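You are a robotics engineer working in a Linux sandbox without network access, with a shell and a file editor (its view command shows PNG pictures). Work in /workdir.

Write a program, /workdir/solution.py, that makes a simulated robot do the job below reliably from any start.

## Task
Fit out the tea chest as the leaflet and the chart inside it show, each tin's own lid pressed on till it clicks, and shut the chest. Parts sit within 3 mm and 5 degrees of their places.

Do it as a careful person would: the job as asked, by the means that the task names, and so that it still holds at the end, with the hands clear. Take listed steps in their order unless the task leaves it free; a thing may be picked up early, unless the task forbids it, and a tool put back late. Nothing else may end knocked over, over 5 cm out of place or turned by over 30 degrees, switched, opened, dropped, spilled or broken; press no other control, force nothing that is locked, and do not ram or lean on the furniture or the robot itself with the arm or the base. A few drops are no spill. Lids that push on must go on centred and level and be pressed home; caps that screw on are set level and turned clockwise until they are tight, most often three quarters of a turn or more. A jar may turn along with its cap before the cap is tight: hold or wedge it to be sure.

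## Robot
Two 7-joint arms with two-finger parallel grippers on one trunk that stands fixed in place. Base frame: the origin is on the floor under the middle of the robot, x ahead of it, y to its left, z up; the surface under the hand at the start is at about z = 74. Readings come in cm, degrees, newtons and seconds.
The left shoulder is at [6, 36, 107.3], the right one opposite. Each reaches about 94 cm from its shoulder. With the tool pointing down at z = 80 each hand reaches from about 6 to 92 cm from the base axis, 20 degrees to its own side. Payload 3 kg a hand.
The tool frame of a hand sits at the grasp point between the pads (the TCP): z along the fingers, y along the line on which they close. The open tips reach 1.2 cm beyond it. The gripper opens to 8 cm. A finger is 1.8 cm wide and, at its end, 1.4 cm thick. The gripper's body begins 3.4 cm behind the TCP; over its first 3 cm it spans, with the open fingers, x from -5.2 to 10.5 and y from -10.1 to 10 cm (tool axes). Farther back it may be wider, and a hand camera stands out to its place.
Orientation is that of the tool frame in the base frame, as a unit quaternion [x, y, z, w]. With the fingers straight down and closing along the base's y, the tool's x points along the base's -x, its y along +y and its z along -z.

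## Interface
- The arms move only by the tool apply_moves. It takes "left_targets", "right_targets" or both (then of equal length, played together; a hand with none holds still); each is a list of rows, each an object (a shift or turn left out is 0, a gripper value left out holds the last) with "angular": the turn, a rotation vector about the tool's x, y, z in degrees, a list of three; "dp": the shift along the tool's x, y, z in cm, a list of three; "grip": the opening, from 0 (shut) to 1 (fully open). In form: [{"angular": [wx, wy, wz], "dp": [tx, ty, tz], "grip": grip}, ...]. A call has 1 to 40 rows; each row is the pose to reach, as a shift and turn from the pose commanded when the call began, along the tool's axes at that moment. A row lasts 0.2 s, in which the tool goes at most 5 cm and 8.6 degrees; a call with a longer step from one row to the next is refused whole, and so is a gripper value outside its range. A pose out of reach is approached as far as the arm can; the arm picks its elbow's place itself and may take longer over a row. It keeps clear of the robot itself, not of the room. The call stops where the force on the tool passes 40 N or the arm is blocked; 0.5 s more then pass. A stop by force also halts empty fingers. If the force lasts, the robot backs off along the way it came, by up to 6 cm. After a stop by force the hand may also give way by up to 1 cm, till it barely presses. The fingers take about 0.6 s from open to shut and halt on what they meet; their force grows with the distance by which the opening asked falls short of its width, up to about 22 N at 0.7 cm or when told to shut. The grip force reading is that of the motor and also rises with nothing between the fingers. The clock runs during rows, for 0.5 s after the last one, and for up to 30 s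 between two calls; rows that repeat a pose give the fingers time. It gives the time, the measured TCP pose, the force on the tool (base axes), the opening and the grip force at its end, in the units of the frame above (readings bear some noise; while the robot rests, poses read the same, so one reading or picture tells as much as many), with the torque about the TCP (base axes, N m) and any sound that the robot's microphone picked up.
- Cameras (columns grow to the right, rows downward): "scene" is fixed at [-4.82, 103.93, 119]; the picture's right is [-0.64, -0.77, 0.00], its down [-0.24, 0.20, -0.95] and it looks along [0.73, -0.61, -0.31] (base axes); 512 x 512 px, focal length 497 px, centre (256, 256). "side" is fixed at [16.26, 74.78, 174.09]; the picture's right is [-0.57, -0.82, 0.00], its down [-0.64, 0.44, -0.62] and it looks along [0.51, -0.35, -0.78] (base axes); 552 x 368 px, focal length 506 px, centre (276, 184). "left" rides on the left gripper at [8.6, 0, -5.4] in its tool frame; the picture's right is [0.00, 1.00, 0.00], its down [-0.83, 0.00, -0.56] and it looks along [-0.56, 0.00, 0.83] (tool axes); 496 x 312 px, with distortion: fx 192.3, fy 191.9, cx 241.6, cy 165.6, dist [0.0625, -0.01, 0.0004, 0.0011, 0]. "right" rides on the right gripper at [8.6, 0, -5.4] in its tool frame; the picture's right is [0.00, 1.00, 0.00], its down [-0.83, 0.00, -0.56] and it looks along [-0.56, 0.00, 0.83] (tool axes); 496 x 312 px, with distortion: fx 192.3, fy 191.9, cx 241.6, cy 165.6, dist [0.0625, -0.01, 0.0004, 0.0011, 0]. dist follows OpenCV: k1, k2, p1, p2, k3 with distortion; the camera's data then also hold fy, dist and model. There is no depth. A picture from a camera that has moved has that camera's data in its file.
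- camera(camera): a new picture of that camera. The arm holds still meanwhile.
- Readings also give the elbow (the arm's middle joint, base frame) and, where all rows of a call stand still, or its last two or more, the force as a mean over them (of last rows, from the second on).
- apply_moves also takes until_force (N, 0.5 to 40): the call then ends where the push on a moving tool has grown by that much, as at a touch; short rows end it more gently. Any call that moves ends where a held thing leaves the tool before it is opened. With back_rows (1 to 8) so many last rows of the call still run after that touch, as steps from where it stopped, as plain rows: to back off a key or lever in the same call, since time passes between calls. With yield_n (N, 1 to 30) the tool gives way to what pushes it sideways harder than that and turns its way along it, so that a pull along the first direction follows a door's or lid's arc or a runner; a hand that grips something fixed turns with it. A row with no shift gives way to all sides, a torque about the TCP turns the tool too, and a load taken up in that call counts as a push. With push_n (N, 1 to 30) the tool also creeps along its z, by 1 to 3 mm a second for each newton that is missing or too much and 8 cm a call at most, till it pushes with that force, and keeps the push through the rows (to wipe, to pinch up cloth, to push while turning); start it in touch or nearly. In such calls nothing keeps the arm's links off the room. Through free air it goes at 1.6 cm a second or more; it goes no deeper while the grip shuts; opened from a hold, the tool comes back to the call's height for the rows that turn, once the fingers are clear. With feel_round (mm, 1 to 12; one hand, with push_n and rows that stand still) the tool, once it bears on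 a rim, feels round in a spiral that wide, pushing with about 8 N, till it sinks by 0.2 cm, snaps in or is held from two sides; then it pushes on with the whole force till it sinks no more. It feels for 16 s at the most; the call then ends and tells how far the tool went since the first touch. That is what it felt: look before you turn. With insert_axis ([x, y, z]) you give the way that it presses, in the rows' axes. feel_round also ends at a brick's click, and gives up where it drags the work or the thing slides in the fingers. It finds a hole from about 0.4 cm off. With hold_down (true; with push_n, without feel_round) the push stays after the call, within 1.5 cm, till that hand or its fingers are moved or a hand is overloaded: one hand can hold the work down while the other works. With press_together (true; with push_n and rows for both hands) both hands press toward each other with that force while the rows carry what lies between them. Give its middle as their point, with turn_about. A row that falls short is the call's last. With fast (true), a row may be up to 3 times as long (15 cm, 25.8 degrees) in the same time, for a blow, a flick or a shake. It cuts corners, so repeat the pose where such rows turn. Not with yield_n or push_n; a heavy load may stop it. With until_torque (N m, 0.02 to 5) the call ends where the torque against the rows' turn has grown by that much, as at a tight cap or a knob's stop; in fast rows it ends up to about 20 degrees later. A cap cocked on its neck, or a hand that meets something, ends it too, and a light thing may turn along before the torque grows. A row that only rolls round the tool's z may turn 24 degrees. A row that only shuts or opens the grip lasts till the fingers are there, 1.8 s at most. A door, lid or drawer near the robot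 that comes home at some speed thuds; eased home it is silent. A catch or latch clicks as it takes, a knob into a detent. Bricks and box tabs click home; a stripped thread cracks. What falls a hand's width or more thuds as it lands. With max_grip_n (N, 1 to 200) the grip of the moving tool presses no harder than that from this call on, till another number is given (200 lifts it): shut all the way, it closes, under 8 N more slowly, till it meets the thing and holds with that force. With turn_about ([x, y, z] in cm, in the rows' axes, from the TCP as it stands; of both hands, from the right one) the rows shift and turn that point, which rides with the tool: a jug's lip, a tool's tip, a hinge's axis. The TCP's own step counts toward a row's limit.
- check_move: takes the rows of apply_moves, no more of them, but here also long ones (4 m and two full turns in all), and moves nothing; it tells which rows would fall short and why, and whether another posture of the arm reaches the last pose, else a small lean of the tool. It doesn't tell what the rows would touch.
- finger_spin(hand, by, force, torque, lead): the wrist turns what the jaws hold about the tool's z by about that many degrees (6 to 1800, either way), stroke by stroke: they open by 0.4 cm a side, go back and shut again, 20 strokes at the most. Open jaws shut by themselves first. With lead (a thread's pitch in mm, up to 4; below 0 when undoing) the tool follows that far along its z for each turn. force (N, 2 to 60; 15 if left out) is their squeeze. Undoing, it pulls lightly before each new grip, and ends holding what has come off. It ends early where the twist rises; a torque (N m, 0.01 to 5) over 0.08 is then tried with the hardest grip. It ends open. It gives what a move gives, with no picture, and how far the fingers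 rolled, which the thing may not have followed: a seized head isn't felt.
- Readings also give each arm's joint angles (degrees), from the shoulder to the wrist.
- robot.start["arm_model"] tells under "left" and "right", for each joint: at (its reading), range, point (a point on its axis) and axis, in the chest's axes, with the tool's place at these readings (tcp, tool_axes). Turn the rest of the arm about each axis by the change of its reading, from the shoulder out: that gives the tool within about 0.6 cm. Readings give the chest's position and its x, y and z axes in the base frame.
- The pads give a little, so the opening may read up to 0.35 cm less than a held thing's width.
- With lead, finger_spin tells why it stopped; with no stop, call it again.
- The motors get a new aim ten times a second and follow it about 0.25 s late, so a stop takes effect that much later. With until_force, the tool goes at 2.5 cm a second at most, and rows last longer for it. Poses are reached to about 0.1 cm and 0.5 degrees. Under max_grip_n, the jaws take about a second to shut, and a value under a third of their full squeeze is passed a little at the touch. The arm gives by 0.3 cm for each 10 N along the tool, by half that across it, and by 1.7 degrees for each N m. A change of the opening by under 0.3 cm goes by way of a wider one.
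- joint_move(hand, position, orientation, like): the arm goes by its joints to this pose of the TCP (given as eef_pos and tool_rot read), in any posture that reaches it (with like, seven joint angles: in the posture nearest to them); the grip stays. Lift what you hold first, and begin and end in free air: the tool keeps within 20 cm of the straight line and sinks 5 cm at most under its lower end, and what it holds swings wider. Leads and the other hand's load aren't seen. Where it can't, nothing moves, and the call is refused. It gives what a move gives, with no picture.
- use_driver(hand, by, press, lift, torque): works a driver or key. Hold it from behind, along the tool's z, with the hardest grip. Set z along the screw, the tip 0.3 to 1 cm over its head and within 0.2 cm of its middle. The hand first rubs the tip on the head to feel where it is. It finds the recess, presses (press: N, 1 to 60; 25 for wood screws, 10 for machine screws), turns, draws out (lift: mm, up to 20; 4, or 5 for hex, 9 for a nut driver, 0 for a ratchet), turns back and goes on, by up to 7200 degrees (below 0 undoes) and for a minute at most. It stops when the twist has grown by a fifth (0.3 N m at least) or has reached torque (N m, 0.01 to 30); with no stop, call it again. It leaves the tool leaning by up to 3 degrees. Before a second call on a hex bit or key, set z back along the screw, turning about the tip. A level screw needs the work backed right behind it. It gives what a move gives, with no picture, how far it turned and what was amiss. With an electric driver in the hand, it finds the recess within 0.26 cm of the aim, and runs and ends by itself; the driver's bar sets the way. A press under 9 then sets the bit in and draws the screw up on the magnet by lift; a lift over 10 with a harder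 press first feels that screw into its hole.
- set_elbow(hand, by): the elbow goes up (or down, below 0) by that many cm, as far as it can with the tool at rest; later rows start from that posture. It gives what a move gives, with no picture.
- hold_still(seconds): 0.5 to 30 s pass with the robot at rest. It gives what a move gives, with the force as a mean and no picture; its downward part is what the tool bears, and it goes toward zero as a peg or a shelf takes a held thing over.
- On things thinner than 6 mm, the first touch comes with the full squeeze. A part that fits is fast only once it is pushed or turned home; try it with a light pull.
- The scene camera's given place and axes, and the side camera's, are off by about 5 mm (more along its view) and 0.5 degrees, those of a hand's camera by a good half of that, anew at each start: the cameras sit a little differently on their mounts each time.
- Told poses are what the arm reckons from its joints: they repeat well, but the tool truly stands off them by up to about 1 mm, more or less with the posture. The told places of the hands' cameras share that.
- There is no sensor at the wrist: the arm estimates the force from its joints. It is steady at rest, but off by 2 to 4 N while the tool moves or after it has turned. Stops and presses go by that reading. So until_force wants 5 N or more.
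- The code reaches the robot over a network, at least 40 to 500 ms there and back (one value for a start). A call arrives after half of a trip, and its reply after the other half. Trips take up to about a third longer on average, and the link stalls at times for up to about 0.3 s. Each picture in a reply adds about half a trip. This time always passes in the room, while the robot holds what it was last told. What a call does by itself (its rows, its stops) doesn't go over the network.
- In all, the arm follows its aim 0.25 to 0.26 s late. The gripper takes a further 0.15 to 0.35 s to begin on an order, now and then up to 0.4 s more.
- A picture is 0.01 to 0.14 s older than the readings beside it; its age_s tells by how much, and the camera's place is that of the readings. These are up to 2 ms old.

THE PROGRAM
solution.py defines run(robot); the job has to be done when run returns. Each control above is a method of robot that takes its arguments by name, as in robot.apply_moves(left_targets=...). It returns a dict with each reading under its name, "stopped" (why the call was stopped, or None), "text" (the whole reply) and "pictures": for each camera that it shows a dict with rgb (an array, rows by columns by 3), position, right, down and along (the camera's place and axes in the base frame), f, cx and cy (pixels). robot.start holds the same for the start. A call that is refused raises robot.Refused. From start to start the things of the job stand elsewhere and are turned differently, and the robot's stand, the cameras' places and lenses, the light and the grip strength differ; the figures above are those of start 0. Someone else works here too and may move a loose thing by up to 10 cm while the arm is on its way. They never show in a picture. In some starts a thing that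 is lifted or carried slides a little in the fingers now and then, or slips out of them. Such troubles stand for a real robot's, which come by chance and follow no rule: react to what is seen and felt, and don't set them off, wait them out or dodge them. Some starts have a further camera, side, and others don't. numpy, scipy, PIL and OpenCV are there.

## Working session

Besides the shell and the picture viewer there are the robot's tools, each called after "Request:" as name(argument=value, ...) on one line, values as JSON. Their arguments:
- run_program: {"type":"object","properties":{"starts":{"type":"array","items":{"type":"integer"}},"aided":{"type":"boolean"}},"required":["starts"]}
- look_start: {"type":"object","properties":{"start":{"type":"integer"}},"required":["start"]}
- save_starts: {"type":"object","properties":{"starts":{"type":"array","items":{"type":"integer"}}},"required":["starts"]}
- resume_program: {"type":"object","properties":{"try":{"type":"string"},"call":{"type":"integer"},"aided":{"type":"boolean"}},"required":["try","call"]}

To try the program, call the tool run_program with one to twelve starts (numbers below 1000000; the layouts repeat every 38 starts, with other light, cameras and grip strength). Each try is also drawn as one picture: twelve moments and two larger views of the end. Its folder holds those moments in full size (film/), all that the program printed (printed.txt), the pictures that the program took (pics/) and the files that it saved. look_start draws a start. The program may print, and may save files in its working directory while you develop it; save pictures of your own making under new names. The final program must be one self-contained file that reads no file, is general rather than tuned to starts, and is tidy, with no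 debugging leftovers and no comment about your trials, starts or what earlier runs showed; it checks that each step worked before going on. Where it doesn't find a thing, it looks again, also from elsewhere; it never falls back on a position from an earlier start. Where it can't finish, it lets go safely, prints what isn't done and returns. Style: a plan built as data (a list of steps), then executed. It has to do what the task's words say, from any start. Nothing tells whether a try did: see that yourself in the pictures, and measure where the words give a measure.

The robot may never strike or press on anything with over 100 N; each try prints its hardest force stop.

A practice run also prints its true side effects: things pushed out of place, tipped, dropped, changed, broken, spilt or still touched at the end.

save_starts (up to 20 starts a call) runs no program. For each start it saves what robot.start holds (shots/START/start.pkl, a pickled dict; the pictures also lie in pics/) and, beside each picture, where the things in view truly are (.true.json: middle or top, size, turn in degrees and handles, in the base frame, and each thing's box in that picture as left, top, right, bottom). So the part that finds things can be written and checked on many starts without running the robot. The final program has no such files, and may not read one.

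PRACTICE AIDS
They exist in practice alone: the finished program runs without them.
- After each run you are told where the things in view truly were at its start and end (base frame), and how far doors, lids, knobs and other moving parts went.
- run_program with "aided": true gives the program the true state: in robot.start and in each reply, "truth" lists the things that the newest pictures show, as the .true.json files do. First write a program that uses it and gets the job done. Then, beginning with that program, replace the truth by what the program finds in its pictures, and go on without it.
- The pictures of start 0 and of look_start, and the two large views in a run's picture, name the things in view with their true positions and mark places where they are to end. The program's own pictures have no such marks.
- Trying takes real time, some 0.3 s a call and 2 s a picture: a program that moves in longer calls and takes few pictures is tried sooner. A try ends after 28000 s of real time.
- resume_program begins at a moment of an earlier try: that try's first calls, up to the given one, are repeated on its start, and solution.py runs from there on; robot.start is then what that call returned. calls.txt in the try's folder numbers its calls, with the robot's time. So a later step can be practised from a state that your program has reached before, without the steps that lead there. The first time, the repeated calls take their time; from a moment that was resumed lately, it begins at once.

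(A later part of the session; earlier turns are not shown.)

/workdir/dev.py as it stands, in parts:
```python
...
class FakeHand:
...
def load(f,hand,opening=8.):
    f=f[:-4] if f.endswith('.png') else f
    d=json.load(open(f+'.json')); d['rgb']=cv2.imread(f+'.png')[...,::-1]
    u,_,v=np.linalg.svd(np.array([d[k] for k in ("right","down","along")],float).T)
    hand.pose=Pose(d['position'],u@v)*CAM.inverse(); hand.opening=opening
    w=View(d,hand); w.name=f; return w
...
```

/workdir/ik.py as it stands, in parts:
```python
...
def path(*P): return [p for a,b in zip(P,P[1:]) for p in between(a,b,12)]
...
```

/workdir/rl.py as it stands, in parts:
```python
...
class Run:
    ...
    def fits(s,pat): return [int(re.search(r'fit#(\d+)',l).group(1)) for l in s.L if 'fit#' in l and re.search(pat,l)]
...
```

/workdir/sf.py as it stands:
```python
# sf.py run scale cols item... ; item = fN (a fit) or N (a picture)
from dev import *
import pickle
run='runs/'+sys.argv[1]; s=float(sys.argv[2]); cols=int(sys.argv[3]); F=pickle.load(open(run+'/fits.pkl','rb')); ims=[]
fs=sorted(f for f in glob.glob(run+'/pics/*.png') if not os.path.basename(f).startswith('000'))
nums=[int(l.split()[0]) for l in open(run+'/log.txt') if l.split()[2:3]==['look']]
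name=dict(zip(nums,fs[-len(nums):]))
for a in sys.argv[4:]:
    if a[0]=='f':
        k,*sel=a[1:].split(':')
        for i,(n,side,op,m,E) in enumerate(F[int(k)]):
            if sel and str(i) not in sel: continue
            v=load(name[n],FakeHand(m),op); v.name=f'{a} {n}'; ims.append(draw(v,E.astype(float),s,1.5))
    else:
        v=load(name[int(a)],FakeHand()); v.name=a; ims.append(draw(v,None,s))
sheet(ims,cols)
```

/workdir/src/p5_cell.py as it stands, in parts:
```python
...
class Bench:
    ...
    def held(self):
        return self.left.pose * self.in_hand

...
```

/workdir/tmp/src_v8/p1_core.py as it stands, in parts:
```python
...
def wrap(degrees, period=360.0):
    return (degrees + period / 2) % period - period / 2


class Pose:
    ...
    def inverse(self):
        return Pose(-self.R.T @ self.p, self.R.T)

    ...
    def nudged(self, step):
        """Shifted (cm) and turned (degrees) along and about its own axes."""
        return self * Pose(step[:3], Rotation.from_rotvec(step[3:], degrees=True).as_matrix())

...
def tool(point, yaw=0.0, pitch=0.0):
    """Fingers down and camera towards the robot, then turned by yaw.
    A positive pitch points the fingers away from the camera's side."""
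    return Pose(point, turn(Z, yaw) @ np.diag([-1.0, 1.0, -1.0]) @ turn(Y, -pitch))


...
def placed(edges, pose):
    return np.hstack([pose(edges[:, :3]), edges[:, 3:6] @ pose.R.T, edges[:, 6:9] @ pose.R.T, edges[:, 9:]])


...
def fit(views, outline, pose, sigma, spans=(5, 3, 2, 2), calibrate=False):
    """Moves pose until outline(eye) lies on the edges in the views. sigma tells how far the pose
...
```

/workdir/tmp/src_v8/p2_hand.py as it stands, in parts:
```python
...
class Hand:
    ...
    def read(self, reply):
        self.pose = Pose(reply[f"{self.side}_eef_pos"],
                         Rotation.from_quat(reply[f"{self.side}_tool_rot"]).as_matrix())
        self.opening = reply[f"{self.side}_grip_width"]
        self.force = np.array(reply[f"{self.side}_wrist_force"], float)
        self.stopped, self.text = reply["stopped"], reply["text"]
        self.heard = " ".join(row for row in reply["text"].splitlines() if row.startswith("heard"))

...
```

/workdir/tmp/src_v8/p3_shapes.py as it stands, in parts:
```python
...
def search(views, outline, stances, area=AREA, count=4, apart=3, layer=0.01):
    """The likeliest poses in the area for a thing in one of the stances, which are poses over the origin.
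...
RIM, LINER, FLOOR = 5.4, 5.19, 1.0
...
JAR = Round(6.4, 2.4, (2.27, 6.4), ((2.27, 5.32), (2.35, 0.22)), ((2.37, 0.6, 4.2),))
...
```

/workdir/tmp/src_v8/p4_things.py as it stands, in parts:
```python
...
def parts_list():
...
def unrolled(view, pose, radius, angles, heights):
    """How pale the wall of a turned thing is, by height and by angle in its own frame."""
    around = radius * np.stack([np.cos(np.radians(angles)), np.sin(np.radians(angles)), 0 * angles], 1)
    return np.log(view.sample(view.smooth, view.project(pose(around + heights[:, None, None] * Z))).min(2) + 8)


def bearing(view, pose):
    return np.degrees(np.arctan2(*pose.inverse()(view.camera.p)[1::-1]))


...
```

```bash
cd /workdir && cat src/p1_core.py | sed -n 98,315p
```

```text
# ------------------------------------------------------------------- pictures

class Relief:
    """The heights of some solids, each a frame and a shape, as a map of the table."""

    def __init__(self, solids):
        self.heights = np.zeros((600, 600), np.float32)
        for points in sorted((frame(shape.points()) for frame, shape in solids), key=lambda points: points[:, 2].max()):
            cv2.fillConvexPoly(self.heights, cv2.convexHull(self.cells(points)), points[:, 2].max())

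    def cells(self, points):
        return np.clip(np.round((points[..., :2] + (0, 50)) * 4), 0, 599).astype(np.int32)

    def clearance(self, points):
        cells = self.cells(points)
        return points[..., 2] - self.heights[cells[..., 1], cells[..., 0]]


class View:
    """A hand camera's picture with its lens and the state of the hand."""

    def __init__(self, picture, hand):
        self.hand, self.tool, self.opening = hand, hand.pose, hand.opening
        self.rgb = np.asarray(picture["rgb"], np.float32)
        self.smooth = cv2.GaussianBlur(self.rgb, (0, 0), 0.7)
        u, _, v = np.linalg.svd(np.array([picture[k] for k in ("right", "down", "along")], float).T)
        self.told = Pose(picture["position"], u @ v)
        self.focal = np.array([picture["f"], picture.get("fy", picture["f"])])
        self.centre = np.array([picture["cx"], picture["cy"]]) - 0.5
        self.dist = np.array(picture.get("dist", np.zeros(5)), float)
        self.free, self.relief = self.without_fingers(), None

    @property
    def camera(self):
        return self.told * self.hand.mount

    def project(self, points):
        q = self.camera.inverse()(points)
        depth = np.maximum(q[..., 2], 0.05)
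        x, y = np.clip(q[..., 0] / depth, -1.8, 1.8), np.clip(q[..., 1] / depth, -1.8, 1.8)
        k1, k2, p1, p2, k3 = self.dist
        r2 = x * x + y * y
        gain = 1 + r2 * (k1 + r2 * (k2 + r2 * k3))
        bent = np.stack([x * gain + 2 * p1 * x * y + p2 * (r2 + 2 * x * x),
                         y * gain + p1 * (r2 + 2 * y * y) + 2 * p2 * x * y], -1)
        return bent * self.focal + self.centre

    def blot(self, mask, points):
        cv2.fillConvexPoly(mask, cv2.convexHull(np.round(self.project(points)).astype(np.int32)), 0)

    def without(self, points):
        """The same view with the body round these points left out."""
        view = copy.copy(self)
        view.free = np.ones_like(self.free)
        self.blot(view.free, points)
        view.free = cv2.erode(view.free, np.ones((7, 7), np.uint8)) * self.free
        return view

    def beyond(self, solids):
        """The same view without the edges of these solids, each a frame and a shape, and what they hide."""
        view = copy.copy(self)
        view.relief, view.free = Relief(solids), self.free.copy()
        edges = np.vstack([placed(shape.outline(frame.inverse()(self.camera.p)), frame) for frame, shape in solids])
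        edges = edges[view.sees(edges[:, :3])]
        for ends in np.round(view.project(edges[:, None, :3] + edges[:, None, 3:6] * [[-0.25], [0.25]])).astype(int):
            cv2.line(view.free, *ends.tolist(), 0, 3)
        return view

    def without_fingers(self):
        mask = np.ones(self.rgb.shape[:2], np.uint8)
        for side in (-1, 1):
            for low, high in (((-1, -0.1, -0.8), (1, 1.5, 1.3)), ((-1.1, 0.6, -1.7), (1.1, 2.2, -0.5)),
                              ((-1.2, 1.0, -3.4), (1.2, 2.8, -1.5))):
                self.blot(mask, self.tool((corners(low, high) + Y * self.opening / 2) * (1, side, 1)))
        mask[[0, -1]], mask[:, [0, -1]] = 0, 0
        return cv2.erode(mask, np.ones((5, 5), np.uint8))

    def sample(self, image, pixels):
        """Values of an image of this view at an array of pixels; zero outside."""
        flat = pixels.reshape(-1, 2).astype(np.float32)
        padded = np.concatenate([flat, np.zeros((1024 - len(flat) % 1024, 2), np.float32)])
        values = cv2.remap(image, padded.reshape(-1, 1024, 2), None, cv2.INTER_LINEAR)
        return values.reshape(len(padded), -1)[:len(flat)].reshape(pixels.shape[:-1] + image.shape[2:])

    def sees(self, points):
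        seen = self.sample(self.free, self.project(points)) > 0
        if self.relief:
            sight = unit(self.camera.p - points)[..., None, :] * np.arange(1, 9, 0.5)[:, None]
            seen &= self.relief.clearance(points[..., None, :] + sight).min(-1) > 0
        return seen

    def colours(self, points):
        """The colours at those of the points that are in view."""
        return self.sample(self.smooth, self.project(points))[self.sees(points)]


# ------------------------------------------------ fitting outlines to pictures

def line(start, end, bright, signed=True, step=0.4):
    """Edge samples, one a row: place, tangent, way to the brighter side, whether that is known."""
    start, end = np.asarray(start, float), np.asarray(end, float)
    n = max(2, int(np.linalg.norm(end - start) / step))
    places = start + np.outer((np.arange(n) + 0.5) / n, end - start)
    return np.hstack([places, np.tile([*unit(end - start), *bright, signed], (n, 1))])


def ring(centre, radius, outward, signed=True, n=40):
    """Samples of a level circle; outward is 1 where it is brighter outside, -1 where inside."""
    a = np.arange(n) * 2 * np.pi / n
    out = np.stack([np.cos(a), np.sin(a), 0 * a], 1)
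    return np.hstack([centre + radius * out, np.cross(Z, out), outward * out, np.full((n, 1), signed)])


def placed(edges, pose):
    return np.hstack([pose(edges[:, :3]), edges[:, 3:6] @ pose.R.T, edges[:, 6:9] @ pose.R.T, edges[:, 9:]])


def unsigned(edges):
    return np.hstack([edges[:, :9], 0 * edges[:, 9:]])


def box_edges(low, high, eye):
    """Yields start, end and the two faces' normals, each with whether it faces the eye."""
    bounds = np.array([low, high], float)
    for along in range(3):
        i, j = (k for k in range(3) if k != along)
        for a in (0, 1):
            for b in (0, 1):
                ends = bounds.copy()
                ends[:, i], ends[:, j] = bounds[a, i], bounds[b, j]
                normals = np.eye(3)[i] * (2 * a - 1), np.eye(3)[j] * (2 * b - 1)
                yield ends[0], ends[1], [(n, n @ unit(eye - ends.mean(0))) for n in normals]


@dataclass
class Fit:
    pose: Pose
    seen: int       # number of the samples in view
    count: int      # number of those that lie on an edge

    @property
    def support(self):
        return self.count / max(self.seen, 1)


def match(view, edges, span):
    """Looks across each sample, up to span pixels, for the edge in the picture.
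    Gives the samples in view, the pixels found, the way across, and how strong the edge is."""
    edges = edges[view.sees(edges[:, :3])]
    if not len(edges):
        return edges, np.zeros((0, 2)), np.zeros((0, 2)), np.zeros(0)
    at = view.project(edges[:, :3])
    along = unit(view.project(edges[:, :3] + 0.02 * edges[:, 3:6]) - at + 1e-9)
    across = along[:, ::-1] * (1, -1)
    brighter = view.project(edges[:, :3] + 0.02 * edges[:, 6:9]) - at
    across *= np.where(np.sum(across * brighter, 1) < 0, -1, 1)[:, None]
    steps = np.arange(-span - 1.5, span + 1.6, 0.5)
    grid = (at[:, None, None] + steps[:, None, None] * across[:, None, None]
            + np.array([-1.0, 0, 1])[:, None] * along[:, None, None])
    profile = view.sample(view.smooth, grid).mean(2).reshape(len(at), len(steps), -1)
    slope, steps = (profile[:, 4:] - profile[:, :-4]) / 2, steps[2:-2]
    strength = np.where(edges[:, 9:] > 0, slope.mean(2), np.sqrt((slope ** 2).mean(2)))
    left, mid, right = strength[:, :-2], strength[:, 1:-1], strength[:, 2:]
    peaks = np.where((mid >= left) & (mid > right), mid, 0)
    best = np.argmax(peaks / (1 + (steps[1:-1] / span) ** 2), 1)
    row = np.arange(len(at)), best
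    shift = 0.25 * (right[row] - left[row]) / np.maximum(2 * mid[row] - left[row] - right[row], 1e-6)
    found = at + (steps[1:-1][best] + np.clip(shift, -0.5, 0.5))[:, None] * across
    return edges, found, across, peaks[row] * view.sample(view.free, found)


MIN_EDGE = 1.6


def fit(views, outline, pose, sigma, spans=(5, 3, 2, 2), calibrate=False):
    """Moves pose until outline(eye) lies on the edges in the views. sigma tells how far the pose
    may be off along and about its axes. With calibrate, the camera's mount is fitted along."""
    hand, sigma = views[0].hand, np.array([*sigma, *(MOUNT_SIGMA if calibrate else [0] * 6)], float)
    free, first, mount = sigma > 0, pose, hand.mount
    x = np.zeros(np.count_nonzero(sigma))

    def apply(x):
        step = np.zeros(12)
        step[free] = x * sigma[free]
        hand.mount = mount.nudged(step[6:])
        return first.nudged(step[:6])

    def misses(x):
        now = apply(x)
        return np.concatenate([np.sum((view.project(now(places)) - found) * across, 1)
                               for view, places, found, across in pairs])

    for span in spans:
        pairs, seen, back = [], 0, pose.inverse()
        for view in views:
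            edges, found, across, strength = match(view, placed(outline(back(view.camera.p)), pose), span)
            ok = strength > MIN_EDGE
            pairs.append((view, back(edges[ok, :3]), found[ok], across[ok]))
            seen += len(edges)
        for _ in range(4):
            miss = misses(x)
            slopes = np.stack([misses(x + 1e-3 * e) - miss for e in np.eye(len(x))], 1) / 1e-3
            weighted = slopes.T / (1 + (miss / (0.22 * span)) ** 2) ** 2
            x = x - np.linalg.solve(weighted @ slopes + np.eye(len(x)), weighted @ miss + x)
        pose = apply(x)
    return Fit(pose, seen, np.count_nonzero(np.abs(misses(x)) < 1.0))


def evidence(views, outline, pose, slack):
    """For each sample in view, how clear an edge (0 to 1) lies within slack pixels of it."""
    hits = []
    for view in views:
        edges, found, _, strength = match(view, placed(outline(pose.inverse()(view.camera.p)), pose), int(slack) + 1)
        hits += list(strength * (np.linalg.norm(found - view.project(edges[:, :3]), axis=1) < slack))
    return np.tanh(np.array(hits) / 5)


MOUNT_SIGMA = (0.5, 0.5, 0.7, 0.5, 0.5, 0.5)
```

```bash
cd /workdir && sed -n 1,58p src/p3_shapes.py; sed -n 205,354p src/p3_shapes.py
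```

```text
# ------------------------------------------------------- searching the table

AREA = np.array([[40.0, -35.0], [100.0, 85.0]])
DENSITY = 3     # grid points per cm


def level_grid(z, low, high):
    xs, ys = (np.arange(a, b, 1 / DENSITY) for a, b in zip(low, high))
    return np.stack([*np.meshgrid(xs, ys, indexing="ij"), np.full((len(xs), len(ys)), z)], -1)


def edge_field(views, grid):
    """The edges on a level grid: strength and twice the direction as complex numbers."""
    total, weight = 0, 0.5
    for view in views:
        pixels = view.project(grid)
        plane = cv2.GaussianBlur(view.sample(view.smooth, pixels), (0, 0), 0.6)
        dx, dy = np.gradient(plane, axis=(0, 1))
        slope = dx + 1j * dy
        seen = cv2.erode(view.sample(view.free, pixels), np.ones((3, 3), np.uint8))
        if view.relief:
            seen *= view.relief.clearance(grid) > 0.25
        near = seen * np.clip(unit(view.camera.p - grid)[..., 2], 0, 1) ** 2
        edges = seen * (slope ** 2).sum(2) / ((np.abs(slope) ** 2).sum(2) + 80)
        grain = uniform_filter(edges, 3 * DENSITY) / (uniform_filter(1.0 * seen, 3 * DENSITY) + 0.01)
        total = total + near * (edges - grain)
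        weight = weight + near
    return (total / weight).astype(np.complex64)


def search(views, outline, stances, area=AREA, count=4, apart=3, layer=0.01):
    """The likeliest poses in the area for a thing in one of the stances, which are poses over the origin.
    Its outline is taken as seen from above, and compared with the views in layers so thick."""
    shapes = [placed(outline(stance.inverse()(Z * 200)), stance) for stance in stances]
    shapes = [edges[np.abs(edges[:, 5]) < 0.8] for edges in shapes]
    pad = int(max(np.abs(edges[:, :2]).max() for edges in shapes)) + 1
    field = functools.cache(lambda level: edge_field(views, level_grid(level * layer, area[0] - pad, area[1] + pad)))
    rows, columns = np.round((area[1] - area[0]) * DENSITY).astype(int)
    best, chosen = np.full((rows, columns), -1, np.float32), np.zeros((rows, columns), int)
    for k, edges in enumerate(shapes):
        cells = np.round(np.c_[(edges[:, :2] + pad) * DENSITY, edges[:, 2] / layer]).astype(int).tolist()
        ways = (-(edges[:, 3] - 1j * edges[:, 4]) ** 2 / np.linalg.norm(edges[:, 3:5], axis=1).sum()).tolist()
        score = sum(field(level)[i:i + rows, j:j + columns] * way for (i, j, level), way in zip(cells, ways)).real
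        chosen[score > best] = k
        best = np.maximum(best, score)
    peaks = np.argwhere(best == cv2.dilate(best, np.ones((apart * DENSITY,) * 2, np.uint8)))
    peaks = sorted(peaks, key=lambda ij: -best[tuple(ij)])[:count]
    return [stances[chosen[tuple(ij)]].moved((*(area[0] + ij / DENSITY), 0)) for ij in peaks]


def upright(z, yaws=(0,)):
    return [Pose.flat(0, 0, z, yaw) for yaw in yaws]


# ---------------------------------------------------- the things and their shapes

# The chest's frame lies on the table under its middle, with x towards the hinge.
CHEST_HALF = (6.92, 13.07)
            if reach > 1.5 * r:
                for side in (-1, 1):
                    out = turn(Z, side * np.degrees(np.arccos(r / reach))) @ unit(eye * (1, 1, 0))
                    edges.append(line(r * out + Z * low, r * out + Z * high, out, False, step=0.3))
        edges = np.vstack(edges)
        return edges[edges[:, 2] >= hidden]


@dataclass(frozen=True)
class Plate:
    """A divider; its frame lies in the middle of its lower edge, with y along it."""
    length: float
    slots: tuple        # y and z of the middles of its slots
    offset: float       # how far from its middle it is gripped
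    height: float = 4.0
    radius: float = 0.3

    def bounds(self, hidden=0.0):
        return (-self.radius, -self.length / 2, hidden), (self.radius, self.length / 2, self.height)

    def gap(self, points):
        return Box(*self.bounds()).gap(points)

    def points(self):
        return block(*self.bounds(), 2.0)

    def core(self):
        return np.array([(0, y, z) for y in np.arange(1 - self.length / 2, self.length / 2) for z in (0.7, 2, 3.3)])

    def attitudes(self):
        """How it may come to rest, either way up."""
        return [turn(Z, yaw) @ turn(X, rise / self.length) @ turn(Y, roll) for rise in range(-640, 641, 160)
                for yaw in np.arange(0, 180, 90 / self.length) for roll in range(-60, 91, 30)]

    def grips(self):
        """By one of its long edges, or from edge to edge, at either side of its middle."""
        grips, half = [], self.height / 2
        places = [y for y in (-9.3, -7.5, -4.2, -3.2, 3.2, 4.2, 7.5, 9.3) if abs(y) < self.length / 2]
        for y, roll, yaw, pitch in itertools.product(places, range(0, 360, 15), (-90, 90), range(-20, 21, 10)):
            middle, askew = Pose((0, y, half)), wrap(roll, 180)
            if abs(askew) <= 45:
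                square = middle * Pose(R=turn(Y, roll - askew)) * tool(Z * (half - 0.5), yaw, pitch)
                grips.append(Grip(Pose(square.p, turn(Y, askew) @ square.R), 1.2, abs(askew), square))
            else:
                askew = 90 - abs(askew)
                tips = 0.95 + 0.012 * abs(pitch) - half * np.sin(np.radians(askew))
                grips.append(Grip(middle * Pose(R=turn(Y, roll)) * tool(Z * tips, yaw, pitch), self.height, askew))
        return grips

    def marks(self, eye):
        """The edges that tell which way up it is: those of its slots."""
        edges = [np.zeros((0, 10))]
        for middle, z in self.slots:
            if abs(eye[0]) > 2 * abs(eye[1] - middle):
                for side in (-1, 1):
                    x, y = -self.radius * np.sign(eye[0] * side * (eye[1] - middle)), middle + 0.35 * side
                    edges.append(line((x, y, z - 0.65), (x, y, z + 0.65), side * Y, step=0.3))
        return np.vstack(edges)

    def groove_edges(self):
        """What shows of its empty grooves."""
        y, z = self.length / 2, LINER - FLOOR
        return np.vstack([line((x, side * (y - 0.36), z), (x, side * (y - 0.02), z), x * X, step=0.1)
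                          for x in (-0.48, 0.48) for side in (-1, 1)])

    def top_edges(self):
        """What shows of it between the cells."""
        return np.vstack([line((x, y - 1.8, self.height), (x, y + 1.8, self.height), -x * X, step=0.6)
                          for x in (-self.radius, self.radius)
                          for y in np.arange(CELL / 2 - self.length // CELL * CELL / 2, self.length / 2, CELL)])

    def outline(self, eye, hidden=0.0):
        """The edges above the height hidden."""
        slots = unsigned(self.marks(eye))
        edges = [slots[slots[:, 2] > 2]]
        for start, end, ((n1, facing1), (n2, facing2)) in box_edges(*self.bounds(hidden), eye):
            step = 0.3 if start[1] == end[1] else 0.5
            if (facing1 > 0) != (facing2 > 0) and not (hidden and end[2] == hidden):
                edges.append(line(start, end, n1 + n2, False, step))
            elif facing1 > 0.3 and n2[2] and facing2 > 0.3:
                edges.append(line(start, end, n2, True, step))
        return np.vstack(edges)


TIN = Round(6.2, 2.5, (2.19, 6.25), ((2.27, 4.94), (2.5, 0.11)), ((2.52, 0.4, 4.8),))
JAR = Round(6.4, 2.4, (2.27, 6.4), ((2.27, 5.32), (2.35, 0.22)), ((2.37, 0.6, 4.2),))
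INFUSER = Round(6.6, 2.5, (2.37, 6.61), ((2.28, 4.88),), ((2.49, 5.5, 6.4), (2.25, 0.8, 4.0)),
                inside=((2.1, 6.0), (1.95, 5.4)))
LID = Round(1.4, 2.65, (2.62, 1.35), ((2.59, 0.05),), ((2.6, 0.2, 1.2),), 1.05)
LONG = Plate(24.9, ((-CELL, 3.05), (0, 3.05), (CELL, 3.05)), 1.7)
SHORT = Plate(12.5, ((0, 0.95),), 2.0)
CHEST_BOX = Box((-CHEST_HALF[0], -CHEST_HALF[1], 0), (*CHEST_HALF, RIM))
CHEST_PARTS = [Box(CHEST_BOX.low, (*CHEST_HALF, FLOOR)),
               Box(CHEST_BOX.low, (-LINER_HALF[0], CHEST_HALF[1], RIM)),
               Box(CHEST_BOX.low, (CHEST_HALF[0], -LINER_HALF[1], RIM)),
               Box((LINER_HALF[0], -CHEST_HALF[1], 0), CHEST_BOX.high),
               Box((-CHEST_HALF[0], LINER_HALF[1], 0), CHEST_BOX.high)]
TABLE = Box((-99, -99, -9), (99, 99, 0))
KNOB, KNOB_WIDTH = np.array([-15.15, 0, 1.7]), 1.5
COVER_BOXES = [Box((-14.2, -13.4, CHART_DEPTH), (0, 13.4, 3.8)), Box((-14.2, -13.4, 0), (-13.25, 13.4, 3.8)),
               Box((-14.2, 12.5, 0), (0, 13.4, 3.8)), Box((-14.2, -13.4, 0), (0, -12.5, 3.8)),
               Box(KNOB - (0.5, 0.7, 0.7), KNOB + (1.0, 0.7, 0.7))]

# The parts tray's frame lies on the table under its middle, with x towards the long divider.
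TRAY_HALF = (15.5, 14.5)
TRAY_TOP = 0.9
RAIL_HEIGHT, RAILS_WIDTH = 1.2, 2.3
HOLDERS = {"long divider": (13.73, 0), "first short divider": (3.7, 0),
           "second short divider": (8.73, 7.5), "third short divider": (8.73, -7.5)}
TRAY_BOARD = Box((-TRAY_HALF[0], -TRAY_HALF[1], 0), (*TRAY_HALF, TRAY_TOP))
RAILS = [Box((x + side - 0.4, y - 0.3 * plate.length, TRAY_TOP),
             (x + side + 0.4, y + 0.3 * plate.length, TRAY_TOP + RAIL_HEIGHT))
         for (x, y), plate in zip(HOLDERS.values(), (LONG, SHORT, SHORT, SHORT)) for side in (-0.75, 0.75)]
GROOVES = {"long divider": Pose(Z * FLOOR), "second short divider": Pose.flat(0, CELL, FLOOR, 90),
           "third short divider": Pose.flat(0, 0, FLOOR, 90), "first short divider": Pose.flat(0, -CELL, FLOOR, 90)}

HAND_BODY = [Box((-1.7, -10.1, -10), (1.7, 10.1, -3.4)), Box((-2.5, -8.0, -10), (2.5, 8.0, -3.4)),
             Box((-3.15, -5.0, -10), (3.15, 5.0, -3.4)), Box((-5.2, -1.3, -8), (-3.15, 1.3, -3.4)),
             Box((6.0, -2.2, -9), (10.3, 2.2, -4.0)), Box((-4.5, -4.5, -22), (4.5, 4.5, -10))]
FINGER = [Box((-0.9, 0, -0.6), (0.9, 1.4, 1.2)), Box((-1.0, 0.9, -3.4), (1.0, 2.5, -1.2))]
BODY_POINTS = np.vstack([block(box.low, box.high, step)
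                         for box, step in zip(HAND_BODY, (1.2, 1.5, 1.5, 1.5, 1.2, 2.3))])
FINGER_POINTS = np.vstack([block(box.low, box.high, step) for box, step in zip(FINGER, (0.6, 0.8))])


def finger_frames(opening):
    return [Pose(R=turn(Z, yaw)) * Pose(Y * opening / 2) for yaw in (0, 180)]


def hand_points(opening):
    return np.vstack([BODY_POINTS, *(frame(FINGER_POINTS) for frame in finger_frames(opening))])


def hand_solids(pose, opening):
    fingers = [(pose * frame, box) for frame in finger_frames(opening) for box in FINGER]
    return [(pose, box) for box in HAND_BODY] + fingers


def gap(points, solids):
    """The least gap between the points and some solids, each a frame and a shape."""
    return min(shape.gap(frame.inverse()(points)).min() for frame, shape in solids)


def tray_outline(dividers, eye=None):
    edges = [rectangle(*TRAY_HALF, TRAY_TOP)]
    for name in dividers:
        frame = Pose((*HOLDERS[name], TRAY_TOP))
        plate = LONG if name.startswith("long") else SHORT
        edges.append(placed(plate.outline(frame.inverse()(eye), RAIL_HEIGHT), frame))
    return np.vstack(edges)
```

```bash
cd /workdir && ls start0/pics; ls tmp | head -50; ls shots | head -50
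```

```text
000_left.json
000_left.png
000_right.json
000_right.png
000_scene.json
000_scene.png
000_side.json
000_side.png
a.png
b.png
c.png
d.png
e.png
loc_025_start13_0.pkl
loc_025_start13_1.pkl
loc_025_start13_2.pkl
loc_025_start13_3.pkl
loc_025_start13_5.pkl
loc_025_start6_0.pkl
loc_025_start6_1.pkl
loc_025_start6_10.pkl
loc_025_start6_2.pkl
loc_025_start6_3.pkl
loc_025_start6_5.pkl
loc_025_start6_8.pkl
loc_025_start6_9.pkl
loc_025_start9_0.pkl
loc_025_start9_1.pkl
loc_025_start9_10.pkl
loc_025_start9_2.pkl
loc_025_start9_3.pkl
loc_025_start9_5.pkl
loc_025_start9_8.pkl
loc_025_start9_9.pkl
loc_026_start37_0.pkl
loc_026_start37_1.pkl
loc_026_start37_2.pkl
loc_026_start37_3.pkl
loc_026_start37_4.pkl
loc_026_start37_5.pkl
loc_026_start37_6.pkl
loc_026_start6_0.pkl
loc_027_start9_0.pkl
loc_027_start9_16.pkl
loc_027_start9_17.pkl
loc_027_start9_19.pkl
loc_027_start9_5.pkl
loc_028_start13_0.pkl
loc_028_start13_10.pkl
loc_028_start13_11.pkl
loc_028_start13_12.pkl
loc_028_start13_14.pkl
loc_028_start13_17.pkl
loc_028_start13_2.pkl
loc_028_start13_8.pkl
loc_028_start9_0.pkl
loc_029_start9_0.pkl
loc_029_start9_30.pkl
0
1
10
11
12
13
14
15
16
17
18
19
2
20
21
22
23
24
25
26
27
28
29
3
30
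31
32
33
34
35
36
37
4
5
6
7
8
9
```

```bash
cd /workdir && sed -n 58,206p src/p3_shapes.py; python sf.py 032_start16 2.2 2 $(grep "look look_from<calibrate\|look find_chest" runs/032_start16/log.txt | awk '{print $1}' | sed -n '1p;2p;5p;6p')
```

```text
CHEST_HALF = (6.92, 13.07)
RIM, LINER, FLOOR = 5.4, 5.19, 1.0
LINER_HALF = (5.88, 12.09)
CELL = 6.2
HINGE = (7.05, 0, 5.45)
COVER_OPEN = 103.6
COVER_LOW, COVER_HIGH = (-13.85, -13.07, 0.05), (-0.16, 13.07, 3.22)
OVERHEAD = -3.0     # an eye behind this x sees the chest from above rather than from the front
CHART_DEPTH = 2.75
CHART_DISCS = {(row, column): (-up, (1.5 - column) * 5.91, CHART_DEPTH)
               for row, up in enumerate((10.53, 4.92)) for column in range(4)}


def cover_frame(angle):
    return Pose(HINGE, turn(Y, angle))


def chest_outline(eye):
    (x, y), (inner_x, inner_y), edges = CHEST_HALF, LINER_HALF, []
    for start, end, ((n1, facing1), (n2, facing2)) in box_edges((-x, -y, 0.23), (x, y, RIM), eye):
        if start[1] != end[1] and (start[0] > 0 or eye[0] > OVERHEAD):
            continue
        if (facing1 > 0) != (facing2 > 0):
            edges.append(line(start, end, n1 + n2, step=0.7))
        elif facing1 > 0 and n2[2] > 0:
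            edges.append(line(start, end, -n1, step=0.7))
    for side in (-1, 1):
        if side > 0 or eye[0] > OVERHEAD:
            for low in np.arange(-2, 2) * CELL + 0.7:
                edges.append(line((side * inner_x, low, LINER), (side * inner_x, low + 4.8, LINER), side * X, step=0.7))
        if eye[1] * side < inner_y - 2:
            for low in (-5.2, 0.7):
                edges.append(line((low, side * inner_y, LINER), (low + 4.5, side * inner_y, LINER), side * Y, step=0.7))
    return np.vstack(edges)


def cover_outline(eye):
    edges = []
    for start, end, ((n1, facing1), (n2, facing2)) in box_edges(COVER_LOW, COVER_HIGH, eye):
        if min(start[0], end[0]) > -1 or eye[2] > 0 and end[2] == COVER_LOW[2]:
            continue
        if (facing1 > 0) != (facing2 > 0):
            edges.append(line(start, end, n1 + n2, step=0.7))
        elif facing1 > 0 and n2[2] > 0:
            edges.append(line(start, end, -n1, step=0.7))
    if eye[2] < -4:
        edges += [ring(centre, 1.48, 1, n=16) for centre in CHART_DISCS.values()]
        edges.append(line((-1.28, -11, CHART_DEPTH), (-1.28, 11, CHART_DEPTH), -X, step=0.7))
    return np.vstack(edges)


def open_chest_outline(angle, eye):
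    cover = cover_frame(angle)
    if eye[0] > OVERHEAD:
        return chest_outline(eye)
    return np.vstack([chest_outline(eye), placed(cover_outline(cover.inverse()(eye)), cover)])


def rectangle(x, y, z):
    points = np.array([(-x, -y, z), (x, -y, z), (x, y, z), (-x, y, z)])
    return np.vstack([line(a, b, unit(a + b - 2 * z * Z), step=0.8) for a, b in zip(points, np.roll(points, 1, 0))])


def block(low, high, step):
    """Points all over the faces of a box."""
    axes = [np.linspace(a, b, int(np.ceil((b - a) / step)) + 1) for a, b in zip(low, high)]
    points = np.stack(np.meshgrid(*axes), -1).reshape(-1, 3)
    return points[np.any(np.isclose(points, low) | np.isclose(points, high), 1)]


@dataclass(frozen=True)
class Box:
    low: tuple
    high: tuple

    def gap(self, points):
        return np.max(np.maximum(self.low - points, points - self.high), -1)

    def points(self):
        return corners(self.low, self.high)

    def outline(self, eye):
        return np.vstack([line(start, end, n1 + n2, False) for start, end, ((n1, facing1), (n2, facing2))
                          in box_edges(self.low, self.high, eye) if max(facing1, facing2) > 0])


@dataclass
class Grip:
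    """A way to take a thing, in the thing's frame."""
    pose: Pose
    width: float
    askew: float = 0        # the angle between the pads and the thing's faces
    settled: Pose = None    # the pose once the shut fingers have turned the thing


@dataclass(frozen=True)
class Round:
    """A turned thing; its frame lies in the middle of its foot."""
    height: float
    radius: float
    top: tuple          # radius and height of the top's edge
    rings: tuple        # the same for the edges that show on the near side
    walls: tuple        # radius, lower and upper end of its straight parts
    hollow: float = 0   # how deep it is hollow underneath
    inside: tuple = ()  # radius and height of the edges that show through its open top

    def gap(self, points):
        return np.maximum(np.hypot(points[..., 0], points[..., 1]) - self.radius,
                          np.abs(points[..., 2] - self.height / 2) - self.height / 2)

    def points(self, hidden=0.0):
        return np.vstack([ring(Z * z, self.radius, 1, n=16)[:, :3] for z in (hidden, self.height)])

    def core(self):
        return np.vstack([ring(Z * z, self.radius - 0.7, 1, n=8)[:, :3] for z in (0.7, self.height - 0.7)])

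    def template(self):
        return np.vstack([ring(Z * z, r, 1, n=24) for r, z in (self.top, *self.rings)])

    def attitudes(self):
        """How it may come to rest, either way up."""
        return [np.eye(3)] + [turn(Z, yaw) @ turn(Y, tilt) for yaw in range(0, 180, 15)
                              for tilt in (-60, -35, -15, 15, 35, 60, 90)]

    def grips(self):
        """Across its width from any side: at its top from over that, otherwise at or near its foot."""
        bite, ways = min(self.height - 1.65, 0.8), list(itertools.product(range(0, 360, 15), range(-180, 180, 15)))
        poses = [tool(Z * (self.height - bite if abs(pitch) <= 30 else bite), yaw, pitch) for yaw, pitch in ways]
        poses += [tool(Z * z, yaw, pitch) * Pose(Z * -0.7) for z in (0.9, 2.2) for yaw, pitch in ways
                  if 60 <= abs(pitch) <= 120 and z < self.height / 2]
        return [Grip(pose, 2 * self.radius) for pose in poses]

    def marks(self, eye):
        """The edges that tell which way up it is."""
        edges = [ring(Z * z, r, 1, False) for r, z in self.inside if eye[2] > self.height]
        edges += [ring(Z * self.hollow, self.radius - 0.3, -1)] if self.hollow > 0 > eye[2] else []
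        edges = np.vstack([np.zeros((0, 10)), *edges])
        return edges[unit(edges[:, :2]) @ eye[:2] < -0.4 * np.hypot(*eye[:2])]

    def outline(self, eye, hidden=0.0):
        """The edges above the height hidden."""
        edges, reach = [], np.hypot(*eye[:2])
        for r, z in (self.top, *self.rings):
            samples = ring(Z * z, r, 1, False)
            in_full = eye[2] > z if z == self.top[1] else eye[2] < 0 and z < 0.3
            edges.append(samples[in_full | (samples[:, 6:8] @ eye[:2] > r + 0.15 * reach)])
        for r, low, high in self.walls:
            if reach > 1.5 * r:
                for side in (-1, 1):
```

View /workdir/start0/pics/000_side.png

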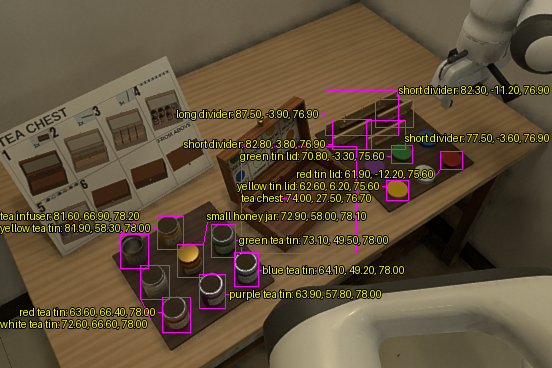

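```bash
cd /workdir && cat > t34.py <<'E'
from dev import *
import pickle,re,sys
def label_yaw2(view, thing, pose):
    shape, plain = thing.shape, thing.name == "white tin"
    angles = bearing(view, pose) + np.arange(-60, 60.1, 0.5)
    paper = unrolled(view, pose, shape.radius, angles, np.arange(1.7, 3.4 if shape is JAR else 3.9, 0.08))
    at = [paper[:, k:k + len(angles) - 32] for k in range(0, 33, 8)]
    if plain:
        marks = [np.minimum(at[1], at[3]) - at[2]]
    else:
        marks = [(at[3] - np.maximum(at[0], at[1])) / 4, (at[1] - np.maximum(at[3], at[4])) / 4]
    scores = cv2.GaussianBlur(np.percentile(marks, 35, axis=1), (13, 1), 1.5)
    falling, end = np.unravel_index(scores.argmax(), scores.shape)
    if scores.max() < 0.025 or not 4 < end < scores.shape[1] - 5:
        return None,scores.max()
    if plain:
        rough = np.abs(np.diff(unrolled(view, pose, shape.radius, angles, np.arange(1.0, 4.7, 0.15)), 2, axis=0))
        falling = rough[:, max(end - 32, 0):end + 8].mean() > rough[:, end + 24:end + 64].mean()
    return wrap(angles[end + 16] - (thing.label if falling else -thing.label) - 180),scores.max()
def held_views(run):
    F=pickle.load(open(run+'/fits.pkl','rb')); L=open(run+'/log.txt').read().split('\n')
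    fs=sorted(f for f in glob.glob(run+'/pics/*.png') if not os.path.basename(f).startswith('000'))
    nums=[int(l.split()[0]) for l in L if l.split()[2:3]==['look']]; name=dict(zip(nums,fs[-len(nums):]))
    things=parts_list(); order=[things[n] for n in ('green tin','red tin','yellow tin','infuser','blue tin','white tin','purple tin','honey jar')]
    for i,l in enumerate(L):
        if l.startswith('==='): step=int(l.split()[2]); labs=[]
        if l.startswith('   label') and 'None' not in l: labs.append(float(l.split()[1]))
        if l.startswith('   grip'): g=[float(x) for x in l.split()[1:3]]
        if l.startswith('   held label'):
            k=int(re.search(r'fit#(\d+)',L[i-2]).group(1)); n,side,op,m,E=F[k][0]; v=load(name[n],FakeHand(m),op); th=order[step-8]
            depth=min(th.shape.height+FLOOR-RIM-1.55,.6); held=tool(Z*(th.shape.height-depth),*g).inverse()
            def outline(eye): return placed(th.shape.outline(held.inverse()(eye)), held)
            S=(0.3, 0.05, 0.3, 0.7, 3, 0.7)
            best=max((fit([v],outline,v.tool.nudged((0,0,a,0,b,0)),S,(5,3,2)) for a in (0,.5) for b in (0,-4,4)),key=lambda f:f.count)
            f=fit([v],outline,best.pose,S,(2,1.5)); yield th,g,labs,v,f.pose*held,v.tool*held,l
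if __name__=='__main__':
  for run in sorted(sum((glob.glob(f'runs/{p}*') for p in sys.argv[1:]),[])):
    o=[]
    for th,g,labs,v,pose,nominal,l in held_views(run):
        y,s=label_yaw2(v,th,pose); y0,_=label_yaw2(v,th,nominal)
        o.append(f"{th.name[:3]} g{g[0]:.0f} L{np.median(labs[-2:]) if labs else 0:.1f} H{l.split()[2]} N{'-' if y is None else round(y,1)}/{'-' if y0 is None else round(y0,1)}({s:.2f})")
    print(run[5:],' | '.join(o))
E
python t34.py 032 023
```

```text
023_start13 gre g-20 L-14.8 H1.0 N5.6/-1.6(0.07) | red g-40 L0.4 H-0.5 N0.1/-0.5(0.29) | yel g-40 L15.0 H-3.0 N-0.8/-2.0(0.33) | blu g-20 L-14.6 H0.5 N-/-(0.01) | whi g-45 L0.0 H-0.5 N0.0/-0.6(0.29) | pur g-45 L14.4 H1.0 N-0.1/-1.6(0.17) | hon g-45 L0.3 H-1.0 N1.8/1.1(0.28)
023_start37 
023_start6 gre g-20 L-13.8 H-1.0 N-0.5/-0.4(0.21) | red g40 L0.3 H-0.5 N-0.6/-1.0(0.37) | yel g-40 L14.7 H-1.0 N0.3/0.1(0.37) | blu g-20 L-14.7 H0.5 N0.4/1.1(0.12) | whi g-45 L0.3 H-0.5 N0.1/1.1(0.28) | pur g-45 L14.5 H-1.5 N-0.5/0.1(0.16) | hon g-45 L-0.1 H-0.5 N2.2/1.8(0.37)
023_start9 gre g-20 L-16.4 H1.5 N1.0/-(0.20) | red g-40 L-1.0 H0.0 N-0.5/-1.1(0.35) | yel g-40 L12.8 H0.0 N0.5/-0.6(0.37) | blu g-20 L-16.8 H2.0 N-0.1/0.0(0.10) | whi g-45 L-1.6 H0.0 N0.1/0.0(0.25) | pur g-45 L12.9 H-0.5 N-0.6/-0.5(0.16) | hon g-45 L-1.6 H0.5 N2.4/1.7(0.34)
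032_start11 gre g-20 L-15.9 H2.5 N1.9/-1.1(0.18) | red g-40 L-0.4 H-1.0 N-0.1/-1.7(0.31) | yel g-40 L14.3 H0.0 N-0.5/-2.7(0.33) | blu g-20 L-15.0 H1.0 N-0.6/-(0.10) | whi g-45 L-0.3 H0.0 N0.1/-1.6(0.23) | pur g-45 L13.8 H-0.5 N-1.0/-2.1(0.18) | hon g-45 L-0.3 H0.5 N1.7/0.1(0.27)
032_start12 gre g-20 L-14.9 H2.5 N1.8/2.1(0.17) | red g-40 L0.6 H3.0 N-0.2/1.0(0.30) | yel g-40 L14.7 H2.0 N-0.1/0.5(0.33) | blu g-20 L-14.7 H3.5 N0.3/-0.4(0.10) | whi g-45 L0.2 H1.5 N0.1/0.6(0.26) | pur g-45 L14.3 H1.5 N-0.8/0.6(0.17) | hon g-45 L0.3 H2.0 N2.2/1.8(0.34)
032_start14 gre g-20 L-13.0 H1.0 N1.2/-1.3(0.15) | red g-40 L2.4 H-0.5 N-0.2/-1.2(0.28) | yel g-40 L16.8 H0.5 N0.3/-1.2(0.31) | blu g-20 L-12.6 H2.0 N0.2/-0.3(0.09) | whi g-45 L2.2 H-0.5 N-0.1/-0.8(0.30) | pur g-45 L16.5 H1.0 N-0.2/-0.8(0.18) | hon g-45 L2.1 H0.5 N2.4/0.9(0.29)
032_start16 gre g-20 L12.8 H-16.0 N4.0/7.2(0.17) | gre g-20 L0.0 H20.0 N4.1/7.2(0.17) | gre g-20 L-11.3 H3.0 N3.6/6.2(0.17) | gre g-20 L12.3 H17.5 N4.1/7.2(0.18) | gre g-20 L12.3 H7.0 N3.5/5.7(0.18)
032_start17 gre g-20 L-14.8 H0.0 N3.0/3.6(0.11) | red g-40 L0.6 H-0.5 N1.0/1.0(0.30) | yel g-40 L14.9 H0.5 N-0.1/0.0(0.34) | blu g-20 L-14.8 H0.5 N1.2/1.1(0.05) | whi g-45 L0.3 H-0.5 N-0.1/0.1(0.26) | pur g-45 L14.5 H0.0 N0.5/0.1(0.17) | hon g-45 L0.2 H0.0 N1.7/1.8(0.32)
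032_start18 gre g-20 L-13.3 H1.0 N2.0/-2.0(0.17) | red g-40 L2.3 H0.0 N0.1/0.5(0.33) | yel g-40 L16.8 H0.0 N-0.1/-1.0(0.35) | blu g-20 L-12.9 H2.0 N0.8/1.0(0.09) | whi g-45 L2.1 H0.0 N0.0/-0.5(0.22) | pur g-45 L16.5 H1.0 N-0.5/-1.0(0.16) | hon g-45 L1.8 H-0.5 N2.2/2.2(0.31)
```

```bash
cd /workdir && grep -n "check_load.* s0.4" runs/032*/log.txt | cut -c1-200; python sf.py 032_start14 2.0 2 f158 f161 && cp tmp/a.png tmp/b.png; k=$(grep "check_load.* s0.40" runs/032_start16/log.txt | sed 's/.*fit#\([0-9]*\).*/\1/'); python sf.py 032_start16 2.0 2 f$k f75 && cp tmp/a.png tmp/c.png;  k=$(grep "check_load.* s0.44" runs/032_start12/log.txt | sed 's/.*fit#\([0-9]*\).*/\1/'); python sf.py 032_start12 2.0 2 f$k; python -c "
import cv2,numpy as np
cv2.imwrite('tmp/a.png',np.vstack([cv2.imread(f'tmp/{n}.png') for n in 'bca']))"
```

```text
runs/032_start12/log.txt:212:      fit#58 check_load<watch_divider<start_divider [127, 128] d[0.01, -0.0, 0.0] r[-0.0, 0.1, 0.0] -> [72.05, 21.2, 81.59] -178.5 s0.44 n53 
runs/032_start12/log.txt:258:      fit#71 check_load<watch_divider<start_divider [153, 154] d[0.01, -0.01, -0.01] r[0.0, -0.0, -0.0] -> [71.81, 20.84, 81.67] -178.0 s0.45 n54 
runs/032_start14/log.txt:543:      fit#158 check_load<press_on<fit_lid [295] d[0.01, 0.0, -0.01] r[0.0, 0.1, -0.0] -> [76.02, 39.23, 87.96] -146.8 s0.45 n17 
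runs/032_start16/log.txt:437:      fit#108 check_load<insert<fit_item [266] d[-0.02, -0.01, 0.02] r[0.1, 0.1, -0.0] -> [69.35, 37.04, 88.4] 160.9 s0.40 n32 
```

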